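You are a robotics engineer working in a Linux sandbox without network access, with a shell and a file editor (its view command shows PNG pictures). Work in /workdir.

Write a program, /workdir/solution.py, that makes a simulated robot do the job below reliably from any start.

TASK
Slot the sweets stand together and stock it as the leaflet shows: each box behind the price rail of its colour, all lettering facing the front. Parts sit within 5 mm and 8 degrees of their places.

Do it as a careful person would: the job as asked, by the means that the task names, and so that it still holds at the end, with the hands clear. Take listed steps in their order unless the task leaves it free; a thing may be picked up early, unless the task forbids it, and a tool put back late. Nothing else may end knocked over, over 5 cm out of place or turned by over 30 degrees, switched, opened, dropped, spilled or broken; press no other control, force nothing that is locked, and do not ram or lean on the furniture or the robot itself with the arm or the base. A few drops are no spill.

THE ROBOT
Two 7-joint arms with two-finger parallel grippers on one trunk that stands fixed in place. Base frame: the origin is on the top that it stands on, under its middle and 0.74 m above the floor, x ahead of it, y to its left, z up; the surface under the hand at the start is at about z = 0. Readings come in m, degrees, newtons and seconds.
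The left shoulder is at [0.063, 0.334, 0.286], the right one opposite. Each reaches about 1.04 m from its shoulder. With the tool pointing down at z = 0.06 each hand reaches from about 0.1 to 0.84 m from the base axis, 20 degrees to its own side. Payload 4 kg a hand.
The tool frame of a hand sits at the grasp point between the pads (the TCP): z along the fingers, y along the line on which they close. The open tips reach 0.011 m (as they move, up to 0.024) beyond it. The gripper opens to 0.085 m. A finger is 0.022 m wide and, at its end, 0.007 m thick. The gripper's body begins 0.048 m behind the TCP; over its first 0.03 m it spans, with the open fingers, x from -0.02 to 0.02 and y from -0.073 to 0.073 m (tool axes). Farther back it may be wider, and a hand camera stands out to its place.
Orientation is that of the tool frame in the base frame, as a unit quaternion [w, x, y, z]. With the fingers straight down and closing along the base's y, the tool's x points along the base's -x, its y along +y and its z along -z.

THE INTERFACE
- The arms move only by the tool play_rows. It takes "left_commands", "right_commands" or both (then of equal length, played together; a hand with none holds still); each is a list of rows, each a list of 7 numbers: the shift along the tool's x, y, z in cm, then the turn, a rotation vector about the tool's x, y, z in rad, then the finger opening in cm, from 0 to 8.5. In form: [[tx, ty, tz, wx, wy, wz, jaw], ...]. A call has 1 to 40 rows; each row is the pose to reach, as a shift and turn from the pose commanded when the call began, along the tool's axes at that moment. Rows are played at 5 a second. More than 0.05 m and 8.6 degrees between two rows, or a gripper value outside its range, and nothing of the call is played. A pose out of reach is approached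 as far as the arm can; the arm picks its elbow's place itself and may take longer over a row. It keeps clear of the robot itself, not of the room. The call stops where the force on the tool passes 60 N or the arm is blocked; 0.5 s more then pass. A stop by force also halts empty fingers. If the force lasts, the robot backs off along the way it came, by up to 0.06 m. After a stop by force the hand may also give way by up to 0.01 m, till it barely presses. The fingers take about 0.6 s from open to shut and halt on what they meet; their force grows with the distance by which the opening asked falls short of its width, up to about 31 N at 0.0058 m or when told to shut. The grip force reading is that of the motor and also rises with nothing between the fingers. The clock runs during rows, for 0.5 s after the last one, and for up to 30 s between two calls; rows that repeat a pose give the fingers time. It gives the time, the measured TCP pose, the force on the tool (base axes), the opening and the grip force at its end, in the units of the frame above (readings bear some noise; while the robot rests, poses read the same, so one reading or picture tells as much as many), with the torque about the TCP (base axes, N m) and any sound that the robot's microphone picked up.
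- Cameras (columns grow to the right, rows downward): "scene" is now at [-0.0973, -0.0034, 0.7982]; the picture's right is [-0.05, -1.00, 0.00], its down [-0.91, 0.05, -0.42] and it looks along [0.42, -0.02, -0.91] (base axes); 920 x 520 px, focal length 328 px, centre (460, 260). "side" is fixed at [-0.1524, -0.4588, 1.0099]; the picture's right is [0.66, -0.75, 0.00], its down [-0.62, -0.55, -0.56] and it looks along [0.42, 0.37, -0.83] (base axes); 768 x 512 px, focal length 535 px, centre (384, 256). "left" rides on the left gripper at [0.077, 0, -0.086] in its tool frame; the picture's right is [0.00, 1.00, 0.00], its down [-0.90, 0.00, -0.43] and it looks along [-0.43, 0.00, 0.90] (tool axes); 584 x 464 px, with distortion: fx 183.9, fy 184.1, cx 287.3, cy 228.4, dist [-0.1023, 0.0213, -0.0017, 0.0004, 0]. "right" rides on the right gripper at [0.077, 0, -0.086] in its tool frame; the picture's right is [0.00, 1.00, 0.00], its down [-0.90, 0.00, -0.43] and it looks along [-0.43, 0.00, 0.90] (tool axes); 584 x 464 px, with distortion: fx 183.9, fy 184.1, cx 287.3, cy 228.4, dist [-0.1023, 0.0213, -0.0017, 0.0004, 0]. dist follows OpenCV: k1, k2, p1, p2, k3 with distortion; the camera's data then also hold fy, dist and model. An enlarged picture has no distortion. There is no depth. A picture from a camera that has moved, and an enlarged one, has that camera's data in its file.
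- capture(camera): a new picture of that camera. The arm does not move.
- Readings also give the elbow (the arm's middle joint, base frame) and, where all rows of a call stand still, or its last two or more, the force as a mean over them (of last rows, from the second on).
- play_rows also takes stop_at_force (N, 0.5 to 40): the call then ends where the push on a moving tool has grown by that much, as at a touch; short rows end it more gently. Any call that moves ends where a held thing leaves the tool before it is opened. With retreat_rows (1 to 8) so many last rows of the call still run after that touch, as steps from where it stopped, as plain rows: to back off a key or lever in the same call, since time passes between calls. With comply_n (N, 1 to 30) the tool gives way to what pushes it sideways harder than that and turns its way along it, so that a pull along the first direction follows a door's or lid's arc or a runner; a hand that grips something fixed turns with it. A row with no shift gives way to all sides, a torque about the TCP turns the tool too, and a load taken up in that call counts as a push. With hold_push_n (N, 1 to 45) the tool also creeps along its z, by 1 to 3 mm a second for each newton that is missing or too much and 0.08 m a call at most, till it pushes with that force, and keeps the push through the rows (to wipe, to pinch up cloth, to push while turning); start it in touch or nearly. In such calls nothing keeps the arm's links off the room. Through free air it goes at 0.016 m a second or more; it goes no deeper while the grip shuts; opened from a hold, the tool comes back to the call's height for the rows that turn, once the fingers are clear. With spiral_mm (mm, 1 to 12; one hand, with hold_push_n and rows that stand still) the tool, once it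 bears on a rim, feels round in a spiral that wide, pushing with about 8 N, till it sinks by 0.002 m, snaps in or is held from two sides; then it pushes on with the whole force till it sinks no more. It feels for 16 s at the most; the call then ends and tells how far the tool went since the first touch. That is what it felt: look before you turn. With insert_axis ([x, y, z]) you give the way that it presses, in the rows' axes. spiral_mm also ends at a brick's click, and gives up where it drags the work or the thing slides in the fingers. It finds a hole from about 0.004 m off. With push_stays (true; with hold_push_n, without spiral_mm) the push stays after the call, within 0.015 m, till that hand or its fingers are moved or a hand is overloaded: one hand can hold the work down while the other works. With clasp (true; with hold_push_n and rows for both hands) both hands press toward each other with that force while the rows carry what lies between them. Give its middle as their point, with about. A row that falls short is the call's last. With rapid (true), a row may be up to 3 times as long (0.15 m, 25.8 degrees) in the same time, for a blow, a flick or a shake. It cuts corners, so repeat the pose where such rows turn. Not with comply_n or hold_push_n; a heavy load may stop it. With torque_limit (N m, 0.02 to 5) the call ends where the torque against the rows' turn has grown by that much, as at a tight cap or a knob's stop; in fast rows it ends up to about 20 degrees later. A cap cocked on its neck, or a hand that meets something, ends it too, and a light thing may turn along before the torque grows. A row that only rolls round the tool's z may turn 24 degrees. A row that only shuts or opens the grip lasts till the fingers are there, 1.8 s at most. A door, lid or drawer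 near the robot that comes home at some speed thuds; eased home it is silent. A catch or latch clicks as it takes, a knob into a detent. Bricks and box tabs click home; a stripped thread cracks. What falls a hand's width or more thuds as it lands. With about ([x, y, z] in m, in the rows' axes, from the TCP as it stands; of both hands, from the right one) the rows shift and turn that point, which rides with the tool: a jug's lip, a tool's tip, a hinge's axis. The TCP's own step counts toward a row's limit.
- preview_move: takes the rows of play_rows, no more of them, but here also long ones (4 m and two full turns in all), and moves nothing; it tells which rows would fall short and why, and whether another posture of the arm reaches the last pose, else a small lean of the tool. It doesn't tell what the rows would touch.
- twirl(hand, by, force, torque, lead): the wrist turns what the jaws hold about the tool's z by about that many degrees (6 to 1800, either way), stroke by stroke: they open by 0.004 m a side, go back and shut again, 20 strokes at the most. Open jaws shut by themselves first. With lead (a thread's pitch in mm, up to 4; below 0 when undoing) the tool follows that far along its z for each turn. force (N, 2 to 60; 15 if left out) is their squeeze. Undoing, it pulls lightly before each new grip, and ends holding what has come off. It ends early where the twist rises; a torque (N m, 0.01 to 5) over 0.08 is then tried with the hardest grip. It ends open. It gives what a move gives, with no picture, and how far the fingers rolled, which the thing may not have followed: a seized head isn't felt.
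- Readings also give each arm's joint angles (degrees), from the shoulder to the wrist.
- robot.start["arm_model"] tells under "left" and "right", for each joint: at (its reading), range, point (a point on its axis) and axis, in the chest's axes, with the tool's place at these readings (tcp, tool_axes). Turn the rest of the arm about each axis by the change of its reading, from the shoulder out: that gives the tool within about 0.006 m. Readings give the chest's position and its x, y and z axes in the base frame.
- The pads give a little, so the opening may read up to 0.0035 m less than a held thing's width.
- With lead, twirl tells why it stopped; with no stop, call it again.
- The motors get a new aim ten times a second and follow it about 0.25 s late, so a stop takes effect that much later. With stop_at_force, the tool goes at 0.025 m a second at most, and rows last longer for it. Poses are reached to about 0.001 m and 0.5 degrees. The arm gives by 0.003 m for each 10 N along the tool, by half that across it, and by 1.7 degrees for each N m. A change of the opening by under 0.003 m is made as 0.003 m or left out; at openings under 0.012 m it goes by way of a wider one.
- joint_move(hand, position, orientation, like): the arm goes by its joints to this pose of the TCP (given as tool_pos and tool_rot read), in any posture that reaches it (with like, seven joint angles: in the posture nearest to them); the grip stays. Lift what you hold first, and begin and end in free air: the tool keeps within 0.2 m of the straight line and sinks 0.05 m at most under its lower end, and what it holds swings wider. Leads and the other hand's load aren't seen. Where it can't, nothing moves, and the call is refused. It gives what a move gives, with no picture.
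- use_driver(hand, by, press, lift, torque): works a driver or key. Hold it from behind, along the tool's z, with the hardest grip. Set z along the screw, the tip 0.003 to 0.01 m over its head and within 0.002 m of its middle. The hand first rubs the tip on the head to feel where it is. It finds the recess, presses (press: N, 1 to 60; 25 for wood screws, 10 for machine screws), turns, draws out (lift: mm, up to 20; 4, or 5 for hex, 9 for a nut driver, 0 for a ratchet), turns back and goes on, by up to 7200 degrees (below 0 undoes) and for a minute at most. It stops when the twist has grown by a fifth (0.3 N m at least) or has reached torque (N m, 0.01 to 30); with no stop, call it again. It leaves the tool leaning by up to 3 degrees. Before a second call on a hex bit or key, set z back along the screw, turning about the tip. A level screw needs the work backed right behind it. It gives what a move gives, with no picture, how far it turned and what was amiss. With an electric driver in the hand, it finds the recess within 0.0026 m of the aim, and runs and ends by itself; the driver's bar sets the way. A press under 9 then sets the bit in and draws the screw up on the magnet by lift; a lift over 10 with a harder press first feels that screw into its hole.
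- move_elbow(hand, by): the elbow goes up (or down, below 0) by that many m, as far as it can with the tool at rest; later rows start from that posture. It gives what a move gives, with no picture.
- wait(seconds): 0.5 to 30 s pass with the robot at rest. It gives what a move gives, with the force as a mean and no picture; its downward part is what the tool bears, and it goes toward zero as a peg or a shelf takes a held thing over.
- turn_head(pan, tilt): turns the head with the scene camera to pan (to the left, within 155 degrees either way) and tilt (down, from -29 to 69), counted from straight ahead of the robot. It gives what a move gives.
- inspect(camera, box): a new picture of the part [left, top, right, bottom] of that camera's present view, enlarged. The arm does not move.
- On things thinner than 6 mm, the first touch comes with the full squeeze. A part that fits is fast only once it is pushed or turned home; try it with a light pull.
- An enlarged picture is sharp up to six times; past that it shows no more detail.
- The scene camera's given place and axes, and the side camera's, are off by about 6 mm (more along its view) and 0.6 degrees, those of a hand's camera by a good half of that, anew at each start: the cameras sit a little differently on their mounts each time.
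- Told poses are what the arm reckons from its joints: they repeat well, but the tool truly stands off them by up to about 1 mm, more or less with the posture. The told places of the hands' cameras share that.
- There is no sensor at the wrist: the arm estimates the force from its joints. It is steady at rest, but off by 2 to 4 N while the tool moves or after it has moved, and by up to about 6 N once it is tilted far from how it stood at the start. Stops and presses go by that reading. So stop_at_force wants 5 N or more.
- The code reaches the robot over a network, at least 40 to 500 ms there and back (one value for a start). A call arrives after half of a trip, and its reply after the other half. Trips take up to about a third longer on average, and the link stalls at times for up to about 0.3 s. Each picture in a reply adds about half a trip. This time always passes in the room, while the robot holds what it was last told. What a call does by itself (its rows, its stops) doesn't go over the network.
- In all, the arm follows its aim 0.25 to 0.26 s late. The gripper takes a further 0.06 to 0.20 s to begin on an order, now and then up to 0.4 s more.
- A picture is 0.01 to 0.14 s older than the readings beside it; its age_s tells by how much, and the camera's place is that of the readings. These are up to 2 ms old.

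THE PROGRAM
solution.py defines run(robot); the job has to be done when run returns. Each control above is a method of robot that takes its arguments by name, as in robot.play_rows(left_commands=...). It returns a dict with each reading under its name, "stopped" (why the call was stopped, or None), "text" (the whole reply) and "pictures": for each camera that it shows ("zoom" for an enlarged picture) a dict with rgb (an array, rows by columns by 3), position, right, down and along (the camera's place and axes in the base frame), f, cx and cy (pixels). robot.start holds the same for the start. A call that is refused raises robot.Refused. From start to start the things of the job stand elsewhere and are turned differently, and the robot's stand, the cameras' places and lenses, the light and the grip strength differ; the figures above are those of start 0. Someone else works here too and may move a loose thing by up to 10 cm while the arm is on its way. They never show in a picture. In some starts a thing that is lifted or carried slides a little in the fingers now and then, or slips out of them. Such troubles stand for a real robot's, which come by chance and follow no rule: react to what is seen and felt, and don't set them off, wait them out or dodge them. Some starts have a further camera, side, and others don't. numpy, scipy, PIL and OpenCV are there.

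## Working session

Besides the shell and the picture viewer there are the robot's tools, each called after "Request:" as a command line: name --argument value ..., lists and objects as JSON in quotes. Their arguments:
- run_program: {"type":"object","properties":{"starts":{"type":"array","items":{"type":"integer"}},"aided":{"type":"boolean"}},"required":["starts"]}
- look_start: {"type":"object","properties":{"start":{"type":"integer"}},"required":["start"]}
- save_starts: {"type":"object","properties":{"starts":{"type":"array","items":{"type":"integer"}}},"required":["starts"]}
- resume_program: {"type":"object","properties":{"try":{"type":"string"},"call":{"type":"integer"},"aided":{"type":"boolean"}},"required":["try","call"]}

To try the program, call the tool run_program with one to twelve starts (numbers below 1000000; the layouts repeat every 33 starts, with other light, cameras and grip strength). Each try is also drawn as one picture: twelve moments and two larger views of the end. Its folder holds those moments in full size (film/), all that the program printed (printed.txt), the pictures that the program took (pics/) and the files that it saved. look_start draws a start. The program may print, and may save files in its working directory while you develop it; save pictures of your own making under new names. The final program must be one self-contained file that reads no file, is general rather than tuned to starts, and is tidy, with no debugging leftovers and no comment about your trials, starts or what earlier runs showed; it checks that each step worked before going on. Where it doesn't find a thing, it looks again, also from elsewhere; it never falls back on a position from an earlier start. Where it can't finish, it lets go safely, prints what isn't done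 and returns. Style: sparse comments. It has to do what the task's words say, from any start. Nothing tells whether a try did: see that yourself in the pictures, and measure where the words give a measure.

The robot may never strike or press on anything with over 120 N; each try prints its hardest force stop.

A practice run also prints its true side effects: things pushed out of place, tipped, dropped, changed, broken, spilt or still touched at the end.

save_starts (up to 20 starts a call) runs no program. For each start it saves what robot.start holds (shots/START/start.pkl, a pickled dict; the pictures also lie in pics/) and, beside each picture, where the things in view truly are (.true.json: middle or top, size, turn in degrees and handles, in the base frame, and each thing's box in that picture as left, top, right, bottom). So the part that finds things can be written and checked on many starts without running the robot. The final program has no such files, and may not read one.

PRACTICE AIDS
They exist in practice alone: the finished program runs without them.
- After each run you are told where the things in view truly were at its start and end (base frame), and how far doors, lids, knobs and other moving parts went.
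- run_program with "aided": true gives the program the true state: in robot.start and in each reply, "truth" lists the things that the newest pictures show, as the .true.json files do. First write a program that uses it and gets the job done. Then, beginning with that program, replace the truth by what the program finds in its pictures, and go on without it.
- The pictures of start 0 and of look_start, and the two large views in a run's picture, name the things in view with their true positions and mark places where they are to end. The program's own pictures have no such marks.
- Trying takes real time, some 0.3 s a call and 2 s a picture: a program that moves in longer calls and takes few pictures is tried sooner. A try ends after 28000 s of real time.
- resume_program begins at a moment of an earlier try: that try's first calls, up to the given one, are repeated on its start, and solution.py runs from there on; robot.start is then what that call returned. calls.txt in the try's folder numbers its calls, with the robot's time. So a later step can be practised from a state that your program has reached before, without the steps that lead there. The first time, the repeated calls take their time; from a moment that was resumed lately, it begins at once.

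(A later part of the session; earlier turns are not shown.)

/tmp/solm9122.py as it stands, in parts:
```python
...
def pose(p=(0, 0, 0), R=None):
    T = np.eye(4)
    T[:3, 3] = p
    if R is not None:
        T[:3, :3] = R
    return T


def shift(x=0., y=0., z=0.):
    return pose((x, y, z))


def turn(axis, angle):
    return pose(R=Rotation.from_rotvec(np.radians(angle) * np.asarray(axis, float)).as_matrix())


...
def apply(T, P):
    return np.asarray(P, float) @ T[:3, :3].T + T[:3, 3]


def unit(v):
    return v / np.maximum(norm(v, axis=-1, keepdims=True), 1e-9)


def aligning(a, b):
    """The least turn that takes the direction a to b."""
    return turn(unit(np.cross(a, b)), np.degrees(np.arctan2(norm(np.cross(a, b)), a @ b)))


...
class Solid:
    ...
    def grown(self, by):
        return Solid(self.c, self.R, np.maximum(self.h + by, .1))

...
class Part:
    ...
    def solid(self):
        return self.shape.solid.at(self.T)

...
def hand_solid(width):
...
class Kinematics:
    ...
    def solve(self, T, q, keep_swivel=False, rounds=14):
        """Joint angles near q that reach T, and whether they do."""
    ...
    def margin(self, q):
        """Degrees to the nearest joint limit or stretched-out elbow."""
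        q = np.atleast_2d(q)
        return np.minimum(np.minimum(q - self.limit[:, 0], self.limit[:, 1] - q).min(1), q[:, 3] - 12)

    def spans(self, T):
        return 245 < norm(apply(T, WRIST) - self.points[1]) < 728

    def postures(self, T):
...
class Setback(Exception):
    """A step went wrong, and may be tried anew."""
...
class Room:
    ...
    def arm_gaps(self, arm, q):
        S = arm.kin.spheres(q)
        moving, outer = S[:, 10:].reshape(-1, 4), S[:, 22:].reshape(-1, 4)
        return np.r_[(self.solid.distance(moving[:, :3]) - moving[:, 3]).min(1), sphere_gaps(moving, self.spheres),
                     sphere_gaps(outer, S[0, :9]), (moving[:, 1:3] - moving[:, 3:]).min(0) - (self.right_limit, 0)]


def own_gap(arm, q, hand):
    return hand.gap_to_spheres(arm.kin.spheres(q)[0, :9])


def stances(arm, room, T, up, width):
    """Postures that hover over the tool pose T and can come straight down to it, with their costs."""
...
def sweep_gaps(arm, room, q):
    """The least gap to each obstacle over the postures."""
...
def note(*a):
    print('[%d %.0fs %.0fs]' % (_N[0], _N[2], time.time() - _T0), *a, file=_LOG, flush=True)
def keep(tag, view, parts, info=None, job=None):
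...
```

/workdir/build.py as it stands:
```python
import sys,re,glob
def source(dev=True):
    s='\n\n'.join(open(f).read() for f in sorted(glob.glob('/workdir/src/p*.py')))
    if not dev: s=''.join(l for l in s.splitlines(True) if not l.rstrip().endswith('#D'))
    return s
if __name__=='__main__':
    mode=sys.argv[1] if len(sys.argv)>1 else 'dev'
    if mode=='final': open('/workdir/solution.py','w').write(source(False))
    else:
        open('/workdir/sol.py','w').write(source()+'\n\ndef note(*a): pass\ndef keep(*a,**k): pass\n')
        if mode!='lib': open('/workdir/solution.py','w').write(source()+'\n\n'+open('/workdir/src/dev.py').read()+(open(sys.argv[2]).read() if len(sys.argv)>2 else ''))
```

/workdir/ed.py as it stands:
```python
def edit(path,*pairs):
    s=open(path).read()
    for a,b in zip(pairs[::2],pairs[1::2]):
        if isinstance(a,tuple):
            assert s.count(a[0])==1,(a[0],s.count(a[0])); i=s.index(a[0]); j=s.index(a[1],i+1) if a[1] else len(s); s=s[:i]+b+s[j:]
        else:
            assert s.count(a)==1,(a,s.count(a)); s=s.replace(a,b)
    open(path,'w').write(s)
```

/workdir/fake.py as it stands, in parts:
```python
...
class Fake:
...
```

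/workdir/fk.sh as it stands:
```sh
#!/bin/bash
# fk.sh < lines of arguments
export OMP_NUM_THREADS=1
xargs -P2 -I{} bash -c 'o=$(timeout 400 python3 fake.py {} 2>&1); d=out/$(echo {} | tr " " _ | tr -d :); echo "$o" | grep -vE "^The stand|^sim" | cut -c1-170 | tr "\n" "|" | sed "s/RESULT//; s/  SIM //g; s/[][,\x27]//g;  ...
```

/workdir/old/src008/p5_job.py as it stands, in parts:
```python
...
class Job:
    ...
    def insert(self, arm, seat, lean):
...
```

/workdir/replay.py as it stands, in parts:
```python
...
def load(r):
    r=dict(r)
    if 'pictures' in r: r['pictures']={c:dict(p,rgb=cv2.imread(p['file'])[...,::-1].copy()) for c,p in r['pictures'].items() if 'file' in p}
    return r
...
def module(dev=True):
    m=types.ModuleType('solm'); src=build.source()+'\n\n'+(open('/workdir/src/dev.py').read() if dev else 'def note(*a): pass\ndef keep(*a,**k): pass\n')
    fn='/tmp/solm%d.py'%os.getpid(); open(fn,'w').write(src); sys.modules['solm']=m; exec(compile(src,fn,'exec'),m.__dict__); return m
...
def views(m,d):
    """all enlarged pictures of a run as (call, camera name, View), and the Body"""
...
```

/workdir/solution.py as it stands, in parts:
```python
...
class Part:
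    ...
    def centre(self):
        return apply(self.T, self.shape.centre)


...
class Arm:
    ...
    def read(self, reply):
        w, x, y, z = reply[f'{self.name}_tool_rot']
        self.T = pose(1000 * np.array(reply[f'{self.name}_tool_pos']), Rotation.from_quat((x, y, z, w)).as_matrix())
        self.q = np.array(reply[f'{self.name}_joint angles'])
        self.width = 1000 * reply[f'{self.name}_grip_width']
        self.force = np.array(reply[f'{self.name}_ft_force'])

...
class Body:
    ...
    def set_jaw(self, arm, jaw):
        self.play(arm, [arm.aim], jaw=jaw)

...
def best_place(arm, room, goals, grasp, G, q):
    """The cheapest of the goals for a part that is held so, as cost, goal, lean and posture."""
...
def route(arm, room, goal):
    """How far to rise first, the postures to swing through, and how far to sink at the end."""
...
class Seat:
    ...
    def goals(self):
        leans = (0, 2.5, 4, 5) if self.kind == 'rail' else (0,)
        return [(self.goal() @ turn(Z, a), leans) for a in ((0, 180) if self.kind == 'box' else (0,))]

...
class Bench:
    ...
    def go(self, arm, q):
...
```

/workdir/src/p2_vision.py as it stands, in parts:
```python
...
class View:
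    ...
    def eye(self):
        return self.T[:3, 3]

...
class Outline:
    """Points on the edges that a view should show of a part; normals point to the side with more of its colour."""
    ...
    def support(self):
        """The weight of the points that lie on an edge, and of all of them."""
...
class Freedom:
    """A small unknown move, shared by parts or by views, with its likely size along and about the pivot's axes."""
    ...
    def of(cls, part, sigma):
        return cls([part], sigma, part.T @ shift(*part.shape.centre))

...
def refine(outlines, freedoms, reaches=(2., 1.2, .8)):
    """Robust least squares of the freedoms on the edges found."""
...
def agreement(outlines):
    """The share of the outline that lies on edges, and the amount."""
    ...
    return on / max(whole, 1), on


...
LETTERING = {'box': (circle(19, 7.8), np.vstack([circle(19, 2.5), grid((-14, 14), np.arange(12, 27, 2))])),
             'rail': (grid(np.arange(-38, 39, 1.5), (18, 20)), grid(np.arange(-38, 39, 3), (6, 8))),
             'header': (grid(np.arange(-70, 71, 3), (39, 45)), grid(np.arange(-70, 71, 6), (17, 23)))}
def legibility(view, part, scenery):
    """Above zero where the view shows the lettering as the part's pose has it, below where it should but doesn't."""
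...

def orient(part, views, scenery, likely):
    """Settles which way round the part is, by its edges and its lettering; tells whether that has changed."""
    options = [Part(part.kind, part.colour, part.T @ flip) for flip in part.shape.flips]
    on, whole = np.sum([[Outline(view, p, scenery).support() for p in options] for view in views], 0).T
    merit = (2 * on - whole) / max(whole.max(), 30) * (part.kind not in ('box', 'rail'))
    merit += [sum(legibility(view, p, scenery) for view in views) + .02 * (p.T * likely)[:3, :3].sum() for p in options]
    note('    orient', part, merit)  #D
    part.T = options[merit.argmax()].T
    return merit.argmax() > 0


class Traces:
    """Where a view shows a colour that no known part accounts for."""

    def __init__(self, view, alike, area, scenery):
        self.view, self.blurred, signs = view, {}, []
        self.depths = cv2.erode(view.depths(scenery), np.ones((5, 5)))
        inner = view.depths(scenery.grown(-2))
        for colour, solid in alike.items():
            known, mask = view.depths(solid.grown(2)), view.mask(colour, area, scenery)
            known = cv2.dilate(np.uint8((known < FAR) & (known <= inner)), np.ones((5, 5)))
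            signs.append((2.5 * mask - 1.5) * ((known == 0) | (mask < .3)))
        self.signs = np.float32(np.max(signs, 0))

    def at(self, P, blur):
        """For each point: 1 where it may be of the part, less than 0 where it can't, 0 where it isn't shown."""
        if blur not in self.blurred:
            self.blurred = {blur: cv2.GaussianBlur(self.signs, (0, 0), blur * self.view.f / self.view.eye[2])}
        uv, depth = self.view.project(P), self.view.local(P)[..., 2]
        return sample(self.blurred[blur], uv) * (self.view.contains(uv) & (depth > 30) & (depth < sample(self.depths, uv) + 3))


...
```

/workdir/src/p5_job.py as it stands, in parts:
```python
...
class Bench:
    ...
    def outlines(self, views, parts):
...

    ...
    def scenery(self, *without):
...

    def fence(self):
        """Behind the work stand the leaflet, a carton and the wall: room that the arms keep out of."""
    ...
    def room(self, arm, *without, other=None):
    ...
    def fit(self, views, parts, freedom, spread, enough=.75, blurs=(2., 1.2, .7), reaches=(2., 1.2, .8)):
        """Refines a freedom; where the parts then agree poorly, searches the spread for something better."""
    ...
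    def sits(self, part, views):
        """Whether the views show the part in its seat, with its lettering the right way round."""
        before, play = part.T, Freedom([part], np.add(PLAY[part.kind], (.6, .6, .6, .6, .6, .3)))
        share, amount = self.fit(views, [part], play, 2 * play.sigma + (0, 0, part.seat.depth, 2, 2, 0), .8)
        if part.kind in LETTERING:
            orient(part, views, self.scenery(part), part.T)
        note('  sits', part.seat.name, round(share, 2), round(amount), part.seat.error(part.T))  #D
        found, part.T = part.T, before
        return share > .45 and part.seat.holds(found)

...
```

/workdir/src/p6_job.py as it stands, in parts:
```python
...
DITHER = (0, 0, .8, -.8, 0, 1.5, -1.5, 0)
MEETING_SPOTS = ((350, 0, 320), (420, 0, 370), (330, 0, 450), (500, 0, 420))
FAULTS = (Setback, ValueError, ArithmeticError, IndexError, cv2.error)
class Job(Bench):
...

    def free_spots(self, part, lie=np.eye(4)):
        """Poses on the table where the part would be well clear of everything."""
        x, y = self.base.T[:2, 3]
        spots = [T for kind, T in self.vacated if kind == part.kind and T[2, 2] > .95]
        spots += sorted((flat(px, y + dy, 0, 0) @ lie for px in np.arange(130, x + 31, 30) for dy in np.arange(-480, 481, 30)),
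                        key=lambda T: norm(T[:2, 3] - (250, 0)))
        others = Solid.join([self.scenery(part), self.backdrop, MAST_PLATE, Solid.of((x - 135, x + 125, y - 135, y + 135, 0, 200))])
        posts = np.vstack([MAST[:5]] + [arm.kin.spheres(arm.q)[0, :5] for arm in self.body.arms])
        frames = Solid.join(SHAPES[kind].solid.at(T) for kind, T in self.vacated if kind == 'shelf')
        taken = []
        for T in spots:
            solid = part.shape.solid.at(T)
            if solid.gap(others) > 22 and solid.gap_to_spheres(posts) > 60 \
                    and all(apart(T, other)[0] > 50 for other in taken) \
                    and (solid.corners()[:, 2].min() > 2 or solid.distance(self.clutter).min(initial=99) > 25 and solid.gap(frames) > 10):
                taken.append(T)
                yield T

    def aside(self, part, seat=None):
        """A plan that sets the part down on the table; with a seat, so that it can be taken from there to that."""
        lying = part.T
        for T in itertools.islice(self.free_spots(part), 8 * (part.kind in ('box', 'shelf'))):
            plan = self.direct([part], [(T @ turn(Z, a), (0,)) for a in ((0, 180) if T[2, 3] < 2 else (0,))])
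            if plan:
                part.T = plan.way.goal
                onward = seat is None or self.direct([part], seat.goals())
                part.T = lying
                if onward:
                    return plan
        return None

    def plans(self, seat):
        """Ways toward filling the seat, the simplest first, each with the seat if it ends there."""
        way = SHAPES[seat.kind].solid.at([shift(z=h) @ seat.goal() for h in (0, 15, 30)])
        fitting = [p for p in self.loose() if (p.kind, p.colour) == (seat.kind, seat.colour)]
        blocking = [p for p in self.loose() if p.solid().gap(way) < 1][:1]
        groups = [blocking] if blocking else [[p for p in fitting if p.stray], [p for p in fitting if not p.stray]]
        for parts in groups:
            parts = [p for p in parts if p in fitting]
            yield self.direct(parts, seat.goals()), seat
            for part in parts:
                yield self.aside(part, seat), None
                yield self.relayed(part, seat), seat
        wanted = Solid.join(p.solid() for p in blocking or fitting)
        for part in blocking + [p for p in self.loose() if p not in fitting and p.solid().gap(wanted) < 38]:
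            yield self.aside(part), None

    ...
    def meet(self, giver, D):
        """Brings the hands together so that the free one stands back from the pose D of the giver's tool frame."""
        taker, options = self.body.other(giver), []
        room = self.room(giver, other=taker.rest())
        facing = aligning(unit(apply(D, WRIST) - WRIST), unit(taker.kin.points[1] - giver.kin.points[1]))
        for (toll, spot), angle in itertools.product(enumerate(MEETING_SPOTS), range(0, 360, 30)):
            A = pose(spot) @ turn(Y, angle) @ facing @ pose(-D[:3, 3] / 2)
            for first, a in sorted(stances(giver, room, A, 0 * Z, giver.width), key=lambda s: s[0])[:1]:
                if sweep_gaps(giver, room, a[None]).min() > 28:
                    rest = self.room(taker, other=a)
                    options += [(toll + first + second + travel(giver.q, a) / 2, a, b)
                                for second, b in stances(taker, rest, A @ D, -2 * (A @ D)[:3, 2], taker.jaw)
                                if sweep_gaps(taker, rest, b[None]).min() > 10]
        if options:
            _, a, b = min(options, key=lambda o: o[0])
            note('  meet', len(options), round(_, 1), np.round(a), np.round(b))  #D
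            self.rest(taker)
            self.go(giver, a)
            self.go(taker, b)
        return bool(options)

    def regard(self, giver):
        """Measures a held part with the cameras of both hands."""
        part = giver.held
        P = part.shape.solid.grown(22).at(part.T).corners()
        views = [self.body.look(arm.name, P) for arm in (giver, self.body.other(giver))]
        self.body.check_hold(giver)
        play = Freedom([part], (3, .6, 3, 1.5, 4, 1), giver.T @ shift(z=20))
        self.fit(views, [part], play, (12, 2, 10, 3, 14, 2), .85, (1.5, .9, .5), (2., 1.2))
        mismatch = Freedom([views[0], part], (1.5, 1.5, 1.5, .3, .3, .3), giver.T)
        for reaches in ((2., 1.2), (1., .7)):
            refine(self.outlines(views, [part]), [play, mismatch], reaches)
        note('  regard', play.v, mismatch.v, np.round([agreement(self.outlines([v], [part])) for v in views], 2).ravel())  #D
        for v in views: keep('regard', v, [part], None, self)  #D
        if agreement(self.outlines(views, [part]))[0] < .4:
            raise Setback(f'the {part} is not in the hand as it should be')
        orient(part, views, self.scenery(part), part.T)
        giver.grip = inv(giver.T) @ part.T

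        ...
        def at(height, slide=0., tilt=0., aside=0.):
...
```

```bash
cd /workdir && cat > lf.sh <<'EOF'
#!/bin/bash
# lf.sh dir [first] [last] [width]: the recovery lines of a log
grep -E "^\[" $1/log.txt | grep -E "SETBACK|discover|plan|meet|regard|taking|missed|gripped|deliver|PLACED|lost|SIM|stop:|REFUSED|TEST|out of reach" | grep -v keep | sed -E 's/array\(//g; s/\]\)/]/g; s/np.float64//g; s/ +/ /g; s/\[ /[/g; s/ [0-9]+s [0-9]+s\]/]/; s/\. / /g; s/\.\]/]/g; s/\.,/,/g' | cut -c1-${4:-150} | sed -n "${2:-1},${3:-40}p"
EOF
chmod +x lf.sh; ./lf.sh out/4_from2_upto3_drop1down 7 22; echo; ./lf.sh out/3_from5_upto6_drop1back 8 34; echo; ./lf.sh out/4_from5_upto6_drop1front 8 14; echo;  ./lf.sh out/4_from4_upto5_drop1front 8 26
```

```text
[30] discover shelf white [([453, 358, 6], (0.9), 183)]
[32] plan lowest shelf left cost 5.0 at [453 358 12 97 151 0] G [0 0 -9] [0 0 1] [0 1 0] 56 70 0 25 RELAY
[39] gripped 55.9 [0 0 0] [-0.03 -0.01 -0.01 0 -0 -0 ]
[48] SETBACK the white shelf cannot be passed to the right hand
[49] SIM HIT room left 2 -0.1600020537847664
[52] lost white shelf [453 358 6]
[59] discover shelf white [([452, 358, 6], (0.93), 179)]
[66] discover shelf white [([453, 357, 6], (0.89), 183)]
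[68] plan lowest shelf left cost 5.0 at [453 357 12 97 151 0] G [0 0 -9] [0 0 1] [0 1 0] 56 70 0 25 RELAY
[75] gripped 55.9 [0 0 0] [-0.03 -0.01 -0.01 0 -0 -0 ]
[84] SETBACK the white shelf cannot be passed to the right hand
[85] SIM HIT room left 3 -0.030578957016746955
[88] lost white shelf [453 358 7]
[95] discover shelf white [([437, 351, 6], (0.6), 114)]
[101] discover shelf white [([453, 358, 6], (0.91), 184)]
[103] plan lowest shelf left cost 5.0 at [453 358 12 97 151 0] G [0 0 -9] [0 0 1] [0 1 0] 56 70 0 25 RELAY

[30] plan header right cost 17.8 at [312 -741 3 86 -57 86] G [16 70 31] [-1 0 0] [0 -1 0] 62 76 0 25 RELAY
[38] gripped 61.9 [0 0 0] [-0 -0.02 -0 0 -0 0 ]
[40] meet 50 5.0 [18 3 0 110 -81 33 -99] [11 -8 0 107 -44 53 -146]
[45] taking [0 -18 49] [0 -0.5 -0.87] [0 -0.9 0.5] 5
[47] regard [-0.32 -0.05 0.02 -0.16 -0.03 -0.01] [-0.72 -0.46 0.98 -0.03 -0.08 -0.04] [0.8 48 1 43 ]
[49] meet 84 1.3 [14 16 0 107 -49 78 34] [-3 12 0 95 -47 89 -6]
[52] taking [0 12 49] [0 -0.5 -0.87] [0 0.9 -0.5] 5
[54] regard [1.12 0.46 -1.16 0.15 0.02 0.04] [1.32 0.6 -0.31 0 0.04 -0.01] [0.72 43.28 0.98 56.2 ]
[56] meet 49 4.4 [18 3 0 110 -82 33 -99] [11 -8 0 106 -44 53 -146]
[59] taking [0 -18 49] [0 -0.5 -0.87] [0 -0.9 0.5] 5
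[61] regard [-1.68 -0.62 0.44 0.13 0.07 0.02] [-0.63 -0.41 0.96 0.03 -0.04 -0.04] [0.8 48 1 33 ]
[61] SETBACK the yellow header cannot be passed to the left hand
[69] lost yellow header [241 -14 3]
[78] discover header yellow [([240, -13, 2], (0.8), 253), ([156, -23, 28], (0.27), 72)]
[87] discover header yellow [([240, -13, 3], (0.77), 250)]
[89] plan header left cost 6.5 at [240 -44 3 -69 -69 -69] G [16 24 31] [-1 0 0] [0 1 0] 62 76 0 25 RELAY
[97] gripped 61.9 [0 0 0] [-0.01 -0.02 -0.01 0 -0 -0 ]
[99] meet 58 1.8 [22 -2 0 122 -62 37 -138] [3 -16 0 119 -58 54 -148]
[101] taking [0 -30 52] [0 0 -1] [0 1 0] 5
[103] regard [0.05 0.01 0.23 0.45 0.3 -0.03] [1.26 -0.46 0.02 0.03 -0.02 -0.01] [0.75 38 1 48 ]
[105] meet 69 1.4 [15 12 0 110 -52 63 0] [1 9 0 98 -46 91 6]
[107] taking [0 30 52] [0 0 -1] [0 -1 0] 5
[109] regard [-1.24 0.48 0.09 -0.2 0.08 0.02] [-1.54 -0.23 0.14 0.01 -0.03 -0.02] [0.64 31.94 1 38 ]
[111] meet 59 2.4 [22 -2 0 122 -62 37 -138] [3 -16 0 119 -58 54 -149]
[113] taking [0 -30 52] [0 0 -1] [0 1 0] 5
[115] regard [-0.7 0.25 -0.12 0.33 -0.01 -0 ] [1.52 0.88 -0.05 0.02 0.03 -0.08] [0.67 33.5 0.95 45.51]
[119] gripped 5.2 [0 0 0] [0.06 -0.04 -0 0.01 0.01 0 ]

[34] plan ASIDE [220 13.37 0 0 0 0 ] right cost 0.8 at [266 38 2 -0 0 -8] G [0 0 50] [0 0 -1] [-1 0 0] 40 54 0 25 
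[42] gripped 39.9 [0 0 0] [0.01 -0.03 -0.01 0 0 0 ]
[48] plan ASIDE [220 13.37 0 0 0 0 ] right cost 0.0 at [220 13 0 0 0 0] G [0 0 50] [0 0 -1] [-1 0 0] 40 54 0 25 
[54] gripped 39.9 [0 0 0] [0.01 -0.03 -0.01 0 0 -0 ]
[59] plan ASIDE [220.08 13.36 0.8 0 0.02 0.07] right cost 0.0 at [220 13 0 0 0 0] G [0 0 50] [0 0 -1] [-1 0 0] 40 54 0 25 
[65] gripped 39.9 [0 0 0] [0.01 -0.03 -0.01 0 0 -0 ]
[70] plan ASIDE [220.08 13.36 0.8 0 0.02 0.07] right cost 0.0 at [220 13 1 0 0 0] G [0 0 50] [0 0 -1] [-1 0 0] 40 54 0 25 

[32] plan top shelf left cost 7.3 at [474 389 28 -46 -81 -46] G [19 -24 6] [-1 0 0] [0 1 0] 12 26 0 25 RELAY
[39] gripped 11.9 [0 0 0] [-0.03 -0.01 -0.01 0 -0 -0 ]
[41] meet 29 2.3 [20 -0 0 117 -66 36 -149] [4 -11 0 110 -47 66 -151]
[45] taking [0 36 18] [0 0 -1] [0 1 0] 56
[47] regard [0.8 -0.12 -0.1 0.17 0.13 0 ] [0.2 0.7 0.21 0.03 -0 -0.03] [0.94 17 0.41 77.4 ]
[49] meet 54 1.6 [15 14 0 108 -52 76 7] [2 10 0 96 -45 84 -8]
[51] taking [0 -36 18] [0 0 -1] [0 -1 0] 56
[53] regard [-1.37 -0.52 -0.01 -0.35 0.03 0.01] [-0.34 -1.23 0.59 0.04 -0.01 -0.01] [0.84 16 0.47 90.24]
[55] meet 53 0.1 [15 14 0 108 -52 76 7] [3 10 0 96 -44 84 -8]
[56] taking [0 36 18] [0 0 -1] [0 1 0] 56
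[58] regard [0.05 0.97 -0.41 0.48 0.03 0.02] [-0.01 -1.02 0.31 -0.11 -0.01 -0.07] [0.89 16 0.9 168.6 ]
[62] gripped 56.0 [0 0 0] [-0.02 0.03 -0.01 -0 0 0 ]
[69] deliver [0.4 0.4 8 0 ]
[76] PLACED top shelf [-0.67 -0.08 -0.06 0.01 0.03 -0.37] 0.93
```

```bash
cd /workdir && grep orient out/3_from5_upto6_drop1back/log.txt | sed -E 's/ +/ /g; s/ [0-9]+s [0-9]+s\]/]/' | awk -F']' '{k=$1; a[k]=$0} END{for(k in a) print a[k]}' | sort -t[ -k2 -n; grep orient out/4_from4_upto5_drop1front/log.txt | sed -E 's/ +/ /g; s/ [0-9]+s [0-9]+s\]/]/' | tail -5; cat > t_ik.py <<'EOF'
import replay,pickle,numpy as np,itertools,time
m=replay.module(False); np.set_printoptions(suppress=True,precision=0,linewidth=200)
st=pickle.load(open('shots/4/start.pkl','rb'))
for hand,s in(('left',1),('right',-1)):
    k=m.Kinematics(st,hand)
    if s==1: print(k.limit.T)
    for spot in m.MEETING_SPOTS:
        row=[]
        for a in range(0,360,60):
            T=m.pose(spot)@m.turn(m.Y,a)@m.turn(m.X,90*s)
            q=k.postures(T)
            rng=np.random.default_rng(0); q0=rng.uniform(-1,1,(200,7))*(90,60,90,50,180,100,180)+(0,20,0,90,0,0,0)
            q2,ok=k.solve(T,q0,rounds=40); q2=(q2[ok]+180)%360-180; q2=q2[k.margin(q2)>5]
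            row.append((len(q),len(q2)))
        print(hand,spot,k.spans(T),row,q2[np.argsort(abs(q2[:,2])+abs(q2[:,0]))[:1]])
EOF
python3 t_ik.py
```

```text
[21] orient yellow header [-0.28 -0.56 -0.62 -0.34]
[27] orient yellow header [-0.42 -0.46 -0.5 -0.51]
[47] orient yellow header [0.62 0.64 0.59 0.48]
[54] orient yellow header [0.61 0.76 0.71 0.47]
[61] orient yellow header [0.55 0.64 0.58 0.41]
[78] orient yellow header [-0.37 -0.54 -0.66 -0.53]
[87] orient yellow header [0.6 0.34 0.19 0.37]
[103] orient yellow header [0.58 0.62 0.58 0.47]
[109] orient yellow header [0.42 0.7 0.67 0.31]
[115] orient yellow header [0.49 0.46 0.43 0.37]
[136] orient yellow header [0.61 0.5 0.5 0.53]
[30] orient white shelf [0.36 0.14 0.29 0.27]
[30] orient white shelf [0.35 0.29 0.28 0.24]
[47] orient white shelf [-0.02 0.28 0.28 -0.09]
[53] orient white shelf [0.07 0.25 0.25 0.77]
[58] orient white shelf [ 0.86 0.24 0.24 -0. ]
[[-175. -126. -175.    2. -175. -117. -175.]
 [ 175.  126.  175.  145.  175.  117.  175.]]
left (350, 0, 320) True [(5, 132), (5, 129), (6, 133), (5, 134), (5, 124), (6, 126)] [[  4.  35.   0. 136.  86. -90. -39.]]
left (420, 0, 370) True [(6, 138), (6, 95), (7, 132), (6, 130), (0, 90), (7, 127)] [[  3.  31.  -1. 122. -93.  88. 122.]]
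left (330, 0, 450) True [(7, 145), (7, 88), (7, 148), (7, 152), (2, 98), (7, 145)] [[  4.  11.  -0. 131.  87. -87. -68.]]
left (500, 0, 420) True [(6, 137), (6, 137), (6, 128), (6, 133), (6, 147), (7, 126)] [[  2.  32.  -1. 104.  88. -88. -74.]]
right (350, 0, 320) True [(5, 132), (5, 130), (6, 133), (5, 134), (5, 125), (6, 126)] [[  2.  35.  -2. 136.  86. -88. -39.]]
right (420, 0, 370) True [(6, 138), (6, 95), (7, 132), (6, 130), (0, 90), (7, 126)] [[  3.  31.  -0. 122. -93.  88. 122.]]
right (330, 0, 450) True [(7, 145), (7, 88), (7, 148), (7, 152), (2, 98), (7, 145)] [[  4.  11.  -0. 132.  87. -87. -68.]]
right (500, 0, 420) True [(6, 137), (6, 136), (6, 128), (6, 133), (6, 147), (7, 126)] [[  2.  32.  -1. 104.  88. -88. -74.]]
```

```bash
cd /workdir && cat > /tmp/e3.py <<'EOF'
from ed import edit
edit('src/p2_vision.py',
('''def orient(''','''class Traces'''),'''def orient(part, views, scenery, likely, by_edges=False):
    """Settles which way round the part is, by its lettering and its edges."""
    options = [Part(part.kind, part.colour, part.T @ flip) for flip in part.shape.flips]
    merit = np.array([sum(legibility(v, p, scenery) for v in views) + .02 * (p.T * likely)[:3, :3].sum() for p in options])
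    if by_edges and part.kind not in ('box', 'rail'):
        on, whole = np.sum([[Outline(view, p, scenery).support() for p in options] for view in views], 0).T
        merit += (2 * on - whole) / max(whole.max(), 30)
    note('    orient', part, merit)  #D
    part.T = options[merit.argmax()].T


''',
'''            orient(part, views, scenery, likely)
            freedom''','''            orient(part, views, scenery, likely, True)
            freedom''',
'''    orient(part, views, scenery, likely)
    return part, share, amount''','''    orient(part, views, scenery, likely, True)
    return part, share, amount''')
edit('src/p5_job.py','''        if part.kind in LETTERING:
            orient(part, views, self.scenery(part), part.T)
''','''        orient(part, views, self.scenery(part), part.T)
''')
edit('src/p6_job.py',
('''        play = Freedom([part], (3, .6, 3, 1.5, 4, 1)''','''        orient(part, views'''),'''        start, eye, results = part.T, views[0].T, []
        for flip in part.shape.flips if part.kind == 'shelf' else [np.eye(4)]:
            part.T, views[0].T = start @ flip, eye
            play = Freedom([part], (3, .6, 3, 1.5, 4, 1), giver.T @ shift(z=20))
            self.fit(views, [part], play, (12, 2, 10, 3, 14, 2), .85, (1.5, .9, .5), (2., 1.2))
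            mismatch = Freedom([views[0], part], (1.5, 1.5, 1.5, .3, .3, .3), giver.T)
            for reaches in ((2., 1.2), (1., .7)):
                refine(self.outlines(views, [part]), [play, mismatch], reaches)
            results.append((*agreement(self.outlines(views, [part])), part.T, views[0].T))
            note('  regard', play.v, mismatch.v, np.round([agreement(self.outlines([v], [part])) for v in views], 2).ravel())  #D
        share, _, part.T, views[0].T = max(results, key=lambda r: (r[0] - .4) * r[1])
        for v in views: keep('regard', v, [part], None, self)  #D
        if share < .4:
            raise Setback(f'the {part} is not in the hand as it should be')
''',
'''    def free_spots(self, part, lie=np.eye(4)):''','''    def free_spots(self, part, lie=np.eye(4), *shunned):''',
'''Solid.of((x - 135, x + 125, y - 135, y + 135, 0, 200))])
        posts''','''Solid.of((x - 135, x + 125, y - 135, y + 135, 0, 200)),
                             *shunned])
        posts''',
'''    def aside(self, part, seat=None):''','''    def aside(self, part, seat=None, *shunned):''',
'''self.free_spots(part), 8 *''','''self.free_spots(part, np.eye(4), *shunned), 8 *''',
'''            yield self.aside(part), None''','''            yield self.aside(part, None, wanted.grown(25)), None''')
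EOF
PYTHONPATH=/workdir python3 /tmp/e3.py; cat > /tmp/dbg.py <<'EOF'
import sys,os; sys.path.insert(0,'/workdir'); os.makedirs('/workdir/out/dbg',exist_ok=True); os.chdir('/workdir/out/dbg')
import replay,fake,numpy as np,itertools
m=replay.module(); R=fake.Fake(m,4,[]); job=m.Job(R); job.base=R.base; job.fence()
g,t=job.body.arms
for a in (g,t): job.rest(a)
D=m.shift(36,0,30)@m.turn(m.Y,180); room=job.room(g,other=t.rest())
f=m.aligning(m.unit(m.apply(D,m.WRIST)-m.WRIST),m.unit(t.kin.points[1]-g.kin.points[1]))
for spot in m.MEETING_SPOTS:
  for ang in (0,90,180):
    A=m.pose(spot)@m.turn(m.Y,ang)@f@m.pose(-D[:3,3]/2)
    s=sorted(m.stances(g,room,A,0*m.Z,56),key=lambda s:s[0])
    if s:
        rest=job.room(t,other=s[0][1]); B=A@D
        print(spot,ang,len(s),m.sweep_gaps(g,room,s[0][1][None]).min(),len(t.kin.postures(B)),len(t.kin.postures(B@m.shift(z=-120))),[round(m.sweep_gaps(t,rest,b[None]).min()) for c,b in m.stances(t,rest,B,-2*B[:3,2],70)])
    else: print(spot,ang,'none')
EOF
python3 /tmp/dbg.py
```

```text
(350, 0, 320) 0 5 30.0 6 5 []
(350, 0, 320) 90 5 30.0 6 5 []
(350, 0, 320) 180 5 30.0 5 5 []
(420, 0, 370) 0 5 30.0 6 5 []
(420, 0, 370) 90 6 30.0 6 5 []
(420, 0, 370) 180 6 30.0 6 5 []
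(330, 0, 450) 0 7 30.0 7 6 []
(330, 0, 450) 90 7 30.0 7 6 []
(330, 0, 450) 180 7 30.0 7 5 []
(500, 0, 420) 0 6 30.0 6 5 []
(500, 0, 420) 90 6 30.0 6 5 []
(500, 0, 420) 180 6 30.0 6 5 []
```

```bash
cd /workdir && cat >> /tmp/dbg.py <<'EOF'
hi=t.kin.postures(B@m.shift(z=-120)); lo,ok=t.kin.solve(B,hi); print(hi,lo,ok,m.own_gap(t,hi[0],m.hand_solid(70).at(B)),job.right_limit)
G=rest.arm_gaps(t,[hi[0],lo[0]]); print(G.min(),G.argmin(),len(G),len(rest.solid.c),len(rest.spheres))
EOF
python3 /tmp/dbg.py | tail -14
```

```text
(330, 0, 450) 180 7 30.0 7 5 []
(500, 0, 420) 0 6 30.0 6 5 []
(500, 0, 420) 90 6 30.0 6 5 []
(500, 0, 420) 180 6 30.0 6 5 []
[[-14.55  33.69   0.    99.87 -77.7  102.87  41.76]
 [-27.76  35.61 -20.    99.32 -71.95  92.96  39.09]
 [ -1.2   34.42  20.   100.42 -82.97 112.82  43.51]
 [-39.8   40.57 -40.    98.85 -64.6   82.01  34.83]
 [-51.09  52.42 -65.    98.44 -49.88  65.81  24.4 ]] [[ -2.55  31.74  -4.42 103.95 -87.08  89.84  42.41]
 [-16.03  34.24 -24.41 103.42 -81.52  79.66  41.44]
 [ 11.63  31.91  16.1  104.52 -92.24  99.85  42.44]
 [-27.91  39.78 -44.02 102.98 -74.33  68.03  38.97]
 [-38.58  52.58 -68.44 102.62 -58.78  49.74  30.18]] [ True  True  True  True  True] 367.9640879019756 -461.6338884875501
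-31.18434364782712 98 100 24 65
```

```bash
cd /workdir && cat > /tmp/e4.py <<'EOF'
from ed import edit
edit('src/p6_job.py',
'''        for (toll, spot), angle in itertools.product(enumerate(MEETING_SPOTS), range(0, 360, 30)):
            A = pose(spot) @''','''        for (toll, (x, z)), angle in itertools.product(enumerate(MEETING_SPOTS), range(0, 360, 30)):
            A = shift(x, max(0, self.right_limit + 590), z) @''',
'((350, 0, 320), (420, 0, 370), (330, 0, 450), (500, 0, 420))','((350, 320), (420, 370), (330, 450), (500, 420))')
EOF
PYTHONPATH=/workdir python3 /tmp/e4.py; (echo "4 from:2 upto:3 drop:1:down"; echo "3 from:5 upto:6 drop:1:back"; echo "4 from:5 upto:6 drop:1:front"; for s in 5 8 11; do
echo "$s from:0 upto:1 drop:1:left";  echo "$s from:2 upto:3 drop:1:down"; echo "$s from:4 upto:5 drop:1:front"; 
echo "$s from:5 upto:6 drop:1:back"; echo "$s from:8 upto:9 drop:1:back";  echo "$s from:6 upto:9 drop:1:front"
echo "$s from:13 upto:14 drop:1:left"; echo "$s from:16 upto:17 drop:1:down"; echo "$s from:9 upto:12 move:1 base:2"; done) | ./fk.sh
```

```text
13 DROP white shelf down 452. 358. 6.| 4 from:2 upto:3 drop:1:down seated 3 of 3 picks 3 calls 72| cpu 15 1sb 2ho 0as
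11 DROP yellow header back 325. -770. 3.| 3 from:5 upto:6 drop:1:back seated 6 of 6 picks 3 calls 67| cpu 15 1sb 1ho 0as
14 DROP yellow header front 385. -10. 3.|Not done: header. Last trouble: there is no way to bring the header to its place.| 4 from:5 upto:6 drop:1:front seated 5 of 6 picks 2 calls 62| cpu 19 8sb 0ho 1as
13 DROP tan side left 450. -465. 4.| 5 from:0 upto:1 drop:1:left seated 1 of 1 picks 2 calls 64| cpu 19 1sb 0ho 0as
15 DROP white shelf down 255. -37. 6.| 5 from:2 upto:3 drop:1:down seated 3 of 3 picks 3 calls 75| cpu 13 1sb 2ho 0as
14 DROP white shelf front 473. 44. 28.| 5 from:4 upto:5 drop:1:front seated 5 of 5 picks 3 calls 76| cpu 16 1sb 3ho 0as
14 DROP yellow header back 428. -539. 3.| 5 from:5 upto:6 drop:1:back seated 6 of 6 picks 3 calls 68| cpu 10 1sb 1ho 0as
14 DROP red rail back 380. -429. 2.| 5 from:8 upto:9 drop:1:back seated 9 of 9 picks 3 calls 72| cpu 11 1sb 1ho 0as
14 DROP blue rail front 433. -395. 2.| 5 from:6 upto:9 drop:1:front seated 9 of 9 picks 5 calls 111| cpu 14 1sb 1ho 0as
15 DROP green box left 345. -84. 20.| 5 from:13 upto:14 drop:1:left seated 14 of 14 picks 3 calls 65| cpu 14 1sb 1ho 0as
14 DROP red box down 276. -334. 28.| 5 from:16 upto:17 drop:1:down seated 17 of 17 picks 3 calls 65| cpu 10 1sb 1ho 0as
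8 MOVED red box 220. -205. 28.|76 BASE MOVED 440. -244. 0. 0. 0. 9.| 5 from:9 upto:12 move:1 base:2 seated 12 of 12 picks 3 calls 112| cpu 21 1sb 0ho 0as
12 DROP tan side left 382. -743. 4.| 8 from:0 upto:1 drop:1:left seated 1 of 1 picks 3 calls 73| cpu 14 1sb 1ho 0as
13 DROP white shelf down 352. 124. 6.| 8 from:2 upto:3 drop:1:down seated 3 of 3 picks 3 calls 68| cpu 11 1sb 1ho 0as
14 DROP white shelf front 422. 242. 28.| 8 from:4 upto:5 drop:1:front seated 5 of 5 picks 3 calls 72| cpu 14 1sb 2ho 0as
12 DROP yellow header back 168. -503. 3.| 8 from:5 upto:6 drop:1:back seated 6 of 6 picks 3 calls 65| cpu 11 1sb 1ho 0as
12 DROP red rail back 346. -355. 2.|Not done: red rail. Last trouble: there is no way to bring the red rail to its place.| 8 from:8 upto:9 drop:1:back seated 8 of 9 picks 2 calls 59| cpu 12 8sb 0ho 1as
13 DROP green box left 269. -264. 20.| 8 from:13 upto:14 drop:1:left seated 14 of 14 picks 3 calls 62| cpu 9 1sb 1ho 0as
12 DROP blue rail front 177. -492. 2.|Not done: blue rail. | 8 from:6 upto:9 drop:1:front seated 8 of 9 picks 3 calls 87| cpu 15 9sb 0ho 0as
7 MOVED blue box 245. -208. 28.|50 BASE MOVED 455. -149. 0. 0. 0. 4.| 8 from:9 upto:12 move:1 base:2 seated 12 of 12 picks 4 calls 102| cpu 13 1sb 0ho 1as
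13 DROP tan side left 434. -169. 4.| 11 from:0 upto:1 drop:1:left seated 1 of 1 picks 2 calls 56| cpu 11 1sb 0ho 0as
14 DROP white shelf down 426. 314. 6.| 11 from:2 upto:3 drop:1:down seated 3 of 3 picks 3 calls 69| cpu 15 1sb 2ho 0as
13 DROP red box down 268. -141. 28.|Not done: middle red box. | 8 from:16 upto:17 drop:1:down seated 16 of 17 picks 1 calls 171| cpu 46 8sb 0ho 0as
13 DROP white shelf front 415. 322. 28.| 11 from:4 upto:5 drop:1:front seated 5 of 5 picks 3 calls 65| cpu 12 1sb 1ho 0as
14 DROP yellow header back 465. -418. 3.| 11 from:5 upto:6 drop:1:back seated 6 of 6 picks 3 calls 79| cpu 16 1sb 1ho 0as
13 DROP red rail back 388. -151. 2.| 11 from:8 upto:9 drop:1:back seated 9 of 9 picks 3 calls 71| cpu 12 1sb 1ho 0as
14 DROP green box left 244. 136. 20.| 11 from:13 upto:14 drop:1:left seated 14 of 14 picks 3 calls 66| cpu 13 1sb 1ho 0as
13 DROP blue rail front 393. -132. 2.|101 MISPLACED red rail 0.1 8.9 -1.1 -0. -0.1 0. |101 FELL red rail 5 42.8| 11 from:6 upto:9 drop:1:front seated 9 of 9 picks 7 calls 158| cpu 26 2sb 2ho 0as
13 DROP red box down 283. 130. 28.| 11 from:16 upto:17 drop:1:down seated 17 of 17 picks 3 calls 62| cpu 10 1sb 1ho 0as
7 MOVED blue box 263. -7. 28.|52 BASE MOVED 450. 52. 0. 0. 0. -5.| 11 from:9 upto:12 move:1 base:2 seated 12 of 12 picks 4 calls 99| cpu 15 1sb 0ho 1as
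```

```bash
cd /workdir && for f in $(grep -l "left the tool" runs/*/log.txt); do echo "== $f"; grep -E "gripped|left the tool|route|plan " $f | grep -B3 -m1 "left the tool" | sed -E 's/ +/ /g' | cut -c1-120; done; cat > droptest.py <<'EOF'


_start = Job.deliver
_rng, _done = [None], set()
def _deliver(self, arm, seat):
    i = self.seats.index(seat)
    if _rng[0] is None:
        _rng[0] = np.random.default_rng(int(abs(self.body.robot.start['right_tool_pos'][0]) * 1e4) + SEED)
        _rng.append([int(_rng[0].choice(c)) for c in CHOICES])
    rng = _rng[0]
    if i in _rng[1] and i not in _done:
        _done.add(i)
        way = best_place(arm, self.room(arm), seat.goals(), arm.grasp, inv(arm.grip), [(0, arm.q)], .5)
        f = float(np.clip(rng.uniform(*SPAN), 0, 1))
        if way and f > 0:
            rise, postures, sink = route(arm, self.room(arm), way.posture)
            a = arm.kin.solve(shift(z=rise) @ arm.T, arm.q)[0][0]
            Q = np.vstack([np.linspace(arm.q, a, 1 + int(rise / 25))] + [np.linspace(p, q, 2 + int(abs(p - q).max() / 4)) for p, q in zip([a] + postures, postures)])
            self.go(arm, Q[int(f * (len(Q) - 1))])
        note('TEST drop', arm.held, round(f, 2), np.round(arm.held.centre()))
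        jaw = arm.jaw
        self.body.play(arm, [shift(*(rng.normal(size=2) * 8), 5) @ arm.aim], jaw=arm.width + 5)
        self.body.set_jaw(arm, jaw)
    return _start(self, arm, seat)
Job.deliver = _deliver
EOF
cat droptest.py > /tmp/dt.py; echo "SEED, SPAN, CHOICES = 0, (.15, .7), [(0, 1), (2, 3, 4), (5,), (6, 7, 8), (9, 10, 11), (12, 13, 14, 15)]" >> /tmp/dt.py; python3 build.py dev /tmp/dt.py; python3 -c "import ast;ast.parse(open('solution.py').read())"; mkdir -p old/src012; cp src/*.py old/src012/
```

```text
== runs/009_start2/log.txt
[342 639s 1768s] plan green rail right cost 8.3 at [ 312. -501. 10. -0. 0. 21.] G [ 0. -6. 38.] [ 0. 0.26 -0.97] [ 0. -1
[343 640s 1770s] route right 0 1 0 [-42. 27. 0. 117. -9. 50. -21.] rows 2
[349 648s 1783s] gripped 3.8 [-2.2 2.7 0.7] [ 0. 0.04 0.49 -0.2 -0.04 -0.08]
[350 650s 1787s] stop: play_rows stopped in row 6 (right hand): the held thing left the tool; the commanded pose is now 
== runs/011_start35/log.txt
[200 383s 969s] route right 50 1 0 [-49. 25. 0. 121. -8. 48. -14.] rows 13
[206 392s 986s] gripped 3.9 [-0.3 -1.5 0.4] [-0.58 -0.02 -0.27 -0.26 -0.03 -0.2 ]
[208 394s 992s] route right 0 1 0 [ 0. -25. 0. 70. 0. 105. -90.] joints
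[209 396s 994s] stop: joint_move stopped (right hand): the held thing left the tool; the commanded pose is now the measu
== runs/011_start39/log.txt
[136 249s 714s] plan header right cost 2.8 at [ 309. -565. 6. 0. -0. -17.] G [ 0. 0. 62.] [ 0. 0. -1.] [0. 1. 0.] 22 0 2
[138 254s 721s] route right 160 1 0 [-44. 20. 0. 121. -0. 39. 116.] joints
[144 263s 737s] gripped 4.7 [2. 1.5 0.9] [ 0.09 -0.46 -0.04 0.13 0.12 0.04]
[145 265s 742s] stop: play_rows stopped in row 6 (right hand): the held thing left the tool; the commanded pose is now t
== runs/011_start42/log.txt
[111 206s 608s] route left 100 2 0 [-129. 28. 0. 139. -29. 42. -12.] joints
[118 219s 638s] gripped 56.1 [0.4 0.5 2.8] [-0.31 -0.5 0.01 -0.07 -0. 0.02]
[120 224s 656s] route left 100 2 300 [ 12. 26. 0. 136. 60. 35. 31.] joints
[121 227s 665s] stop: joint_move stopped (left hand): the held thing left the tool; the commanded pose is now the measur
```

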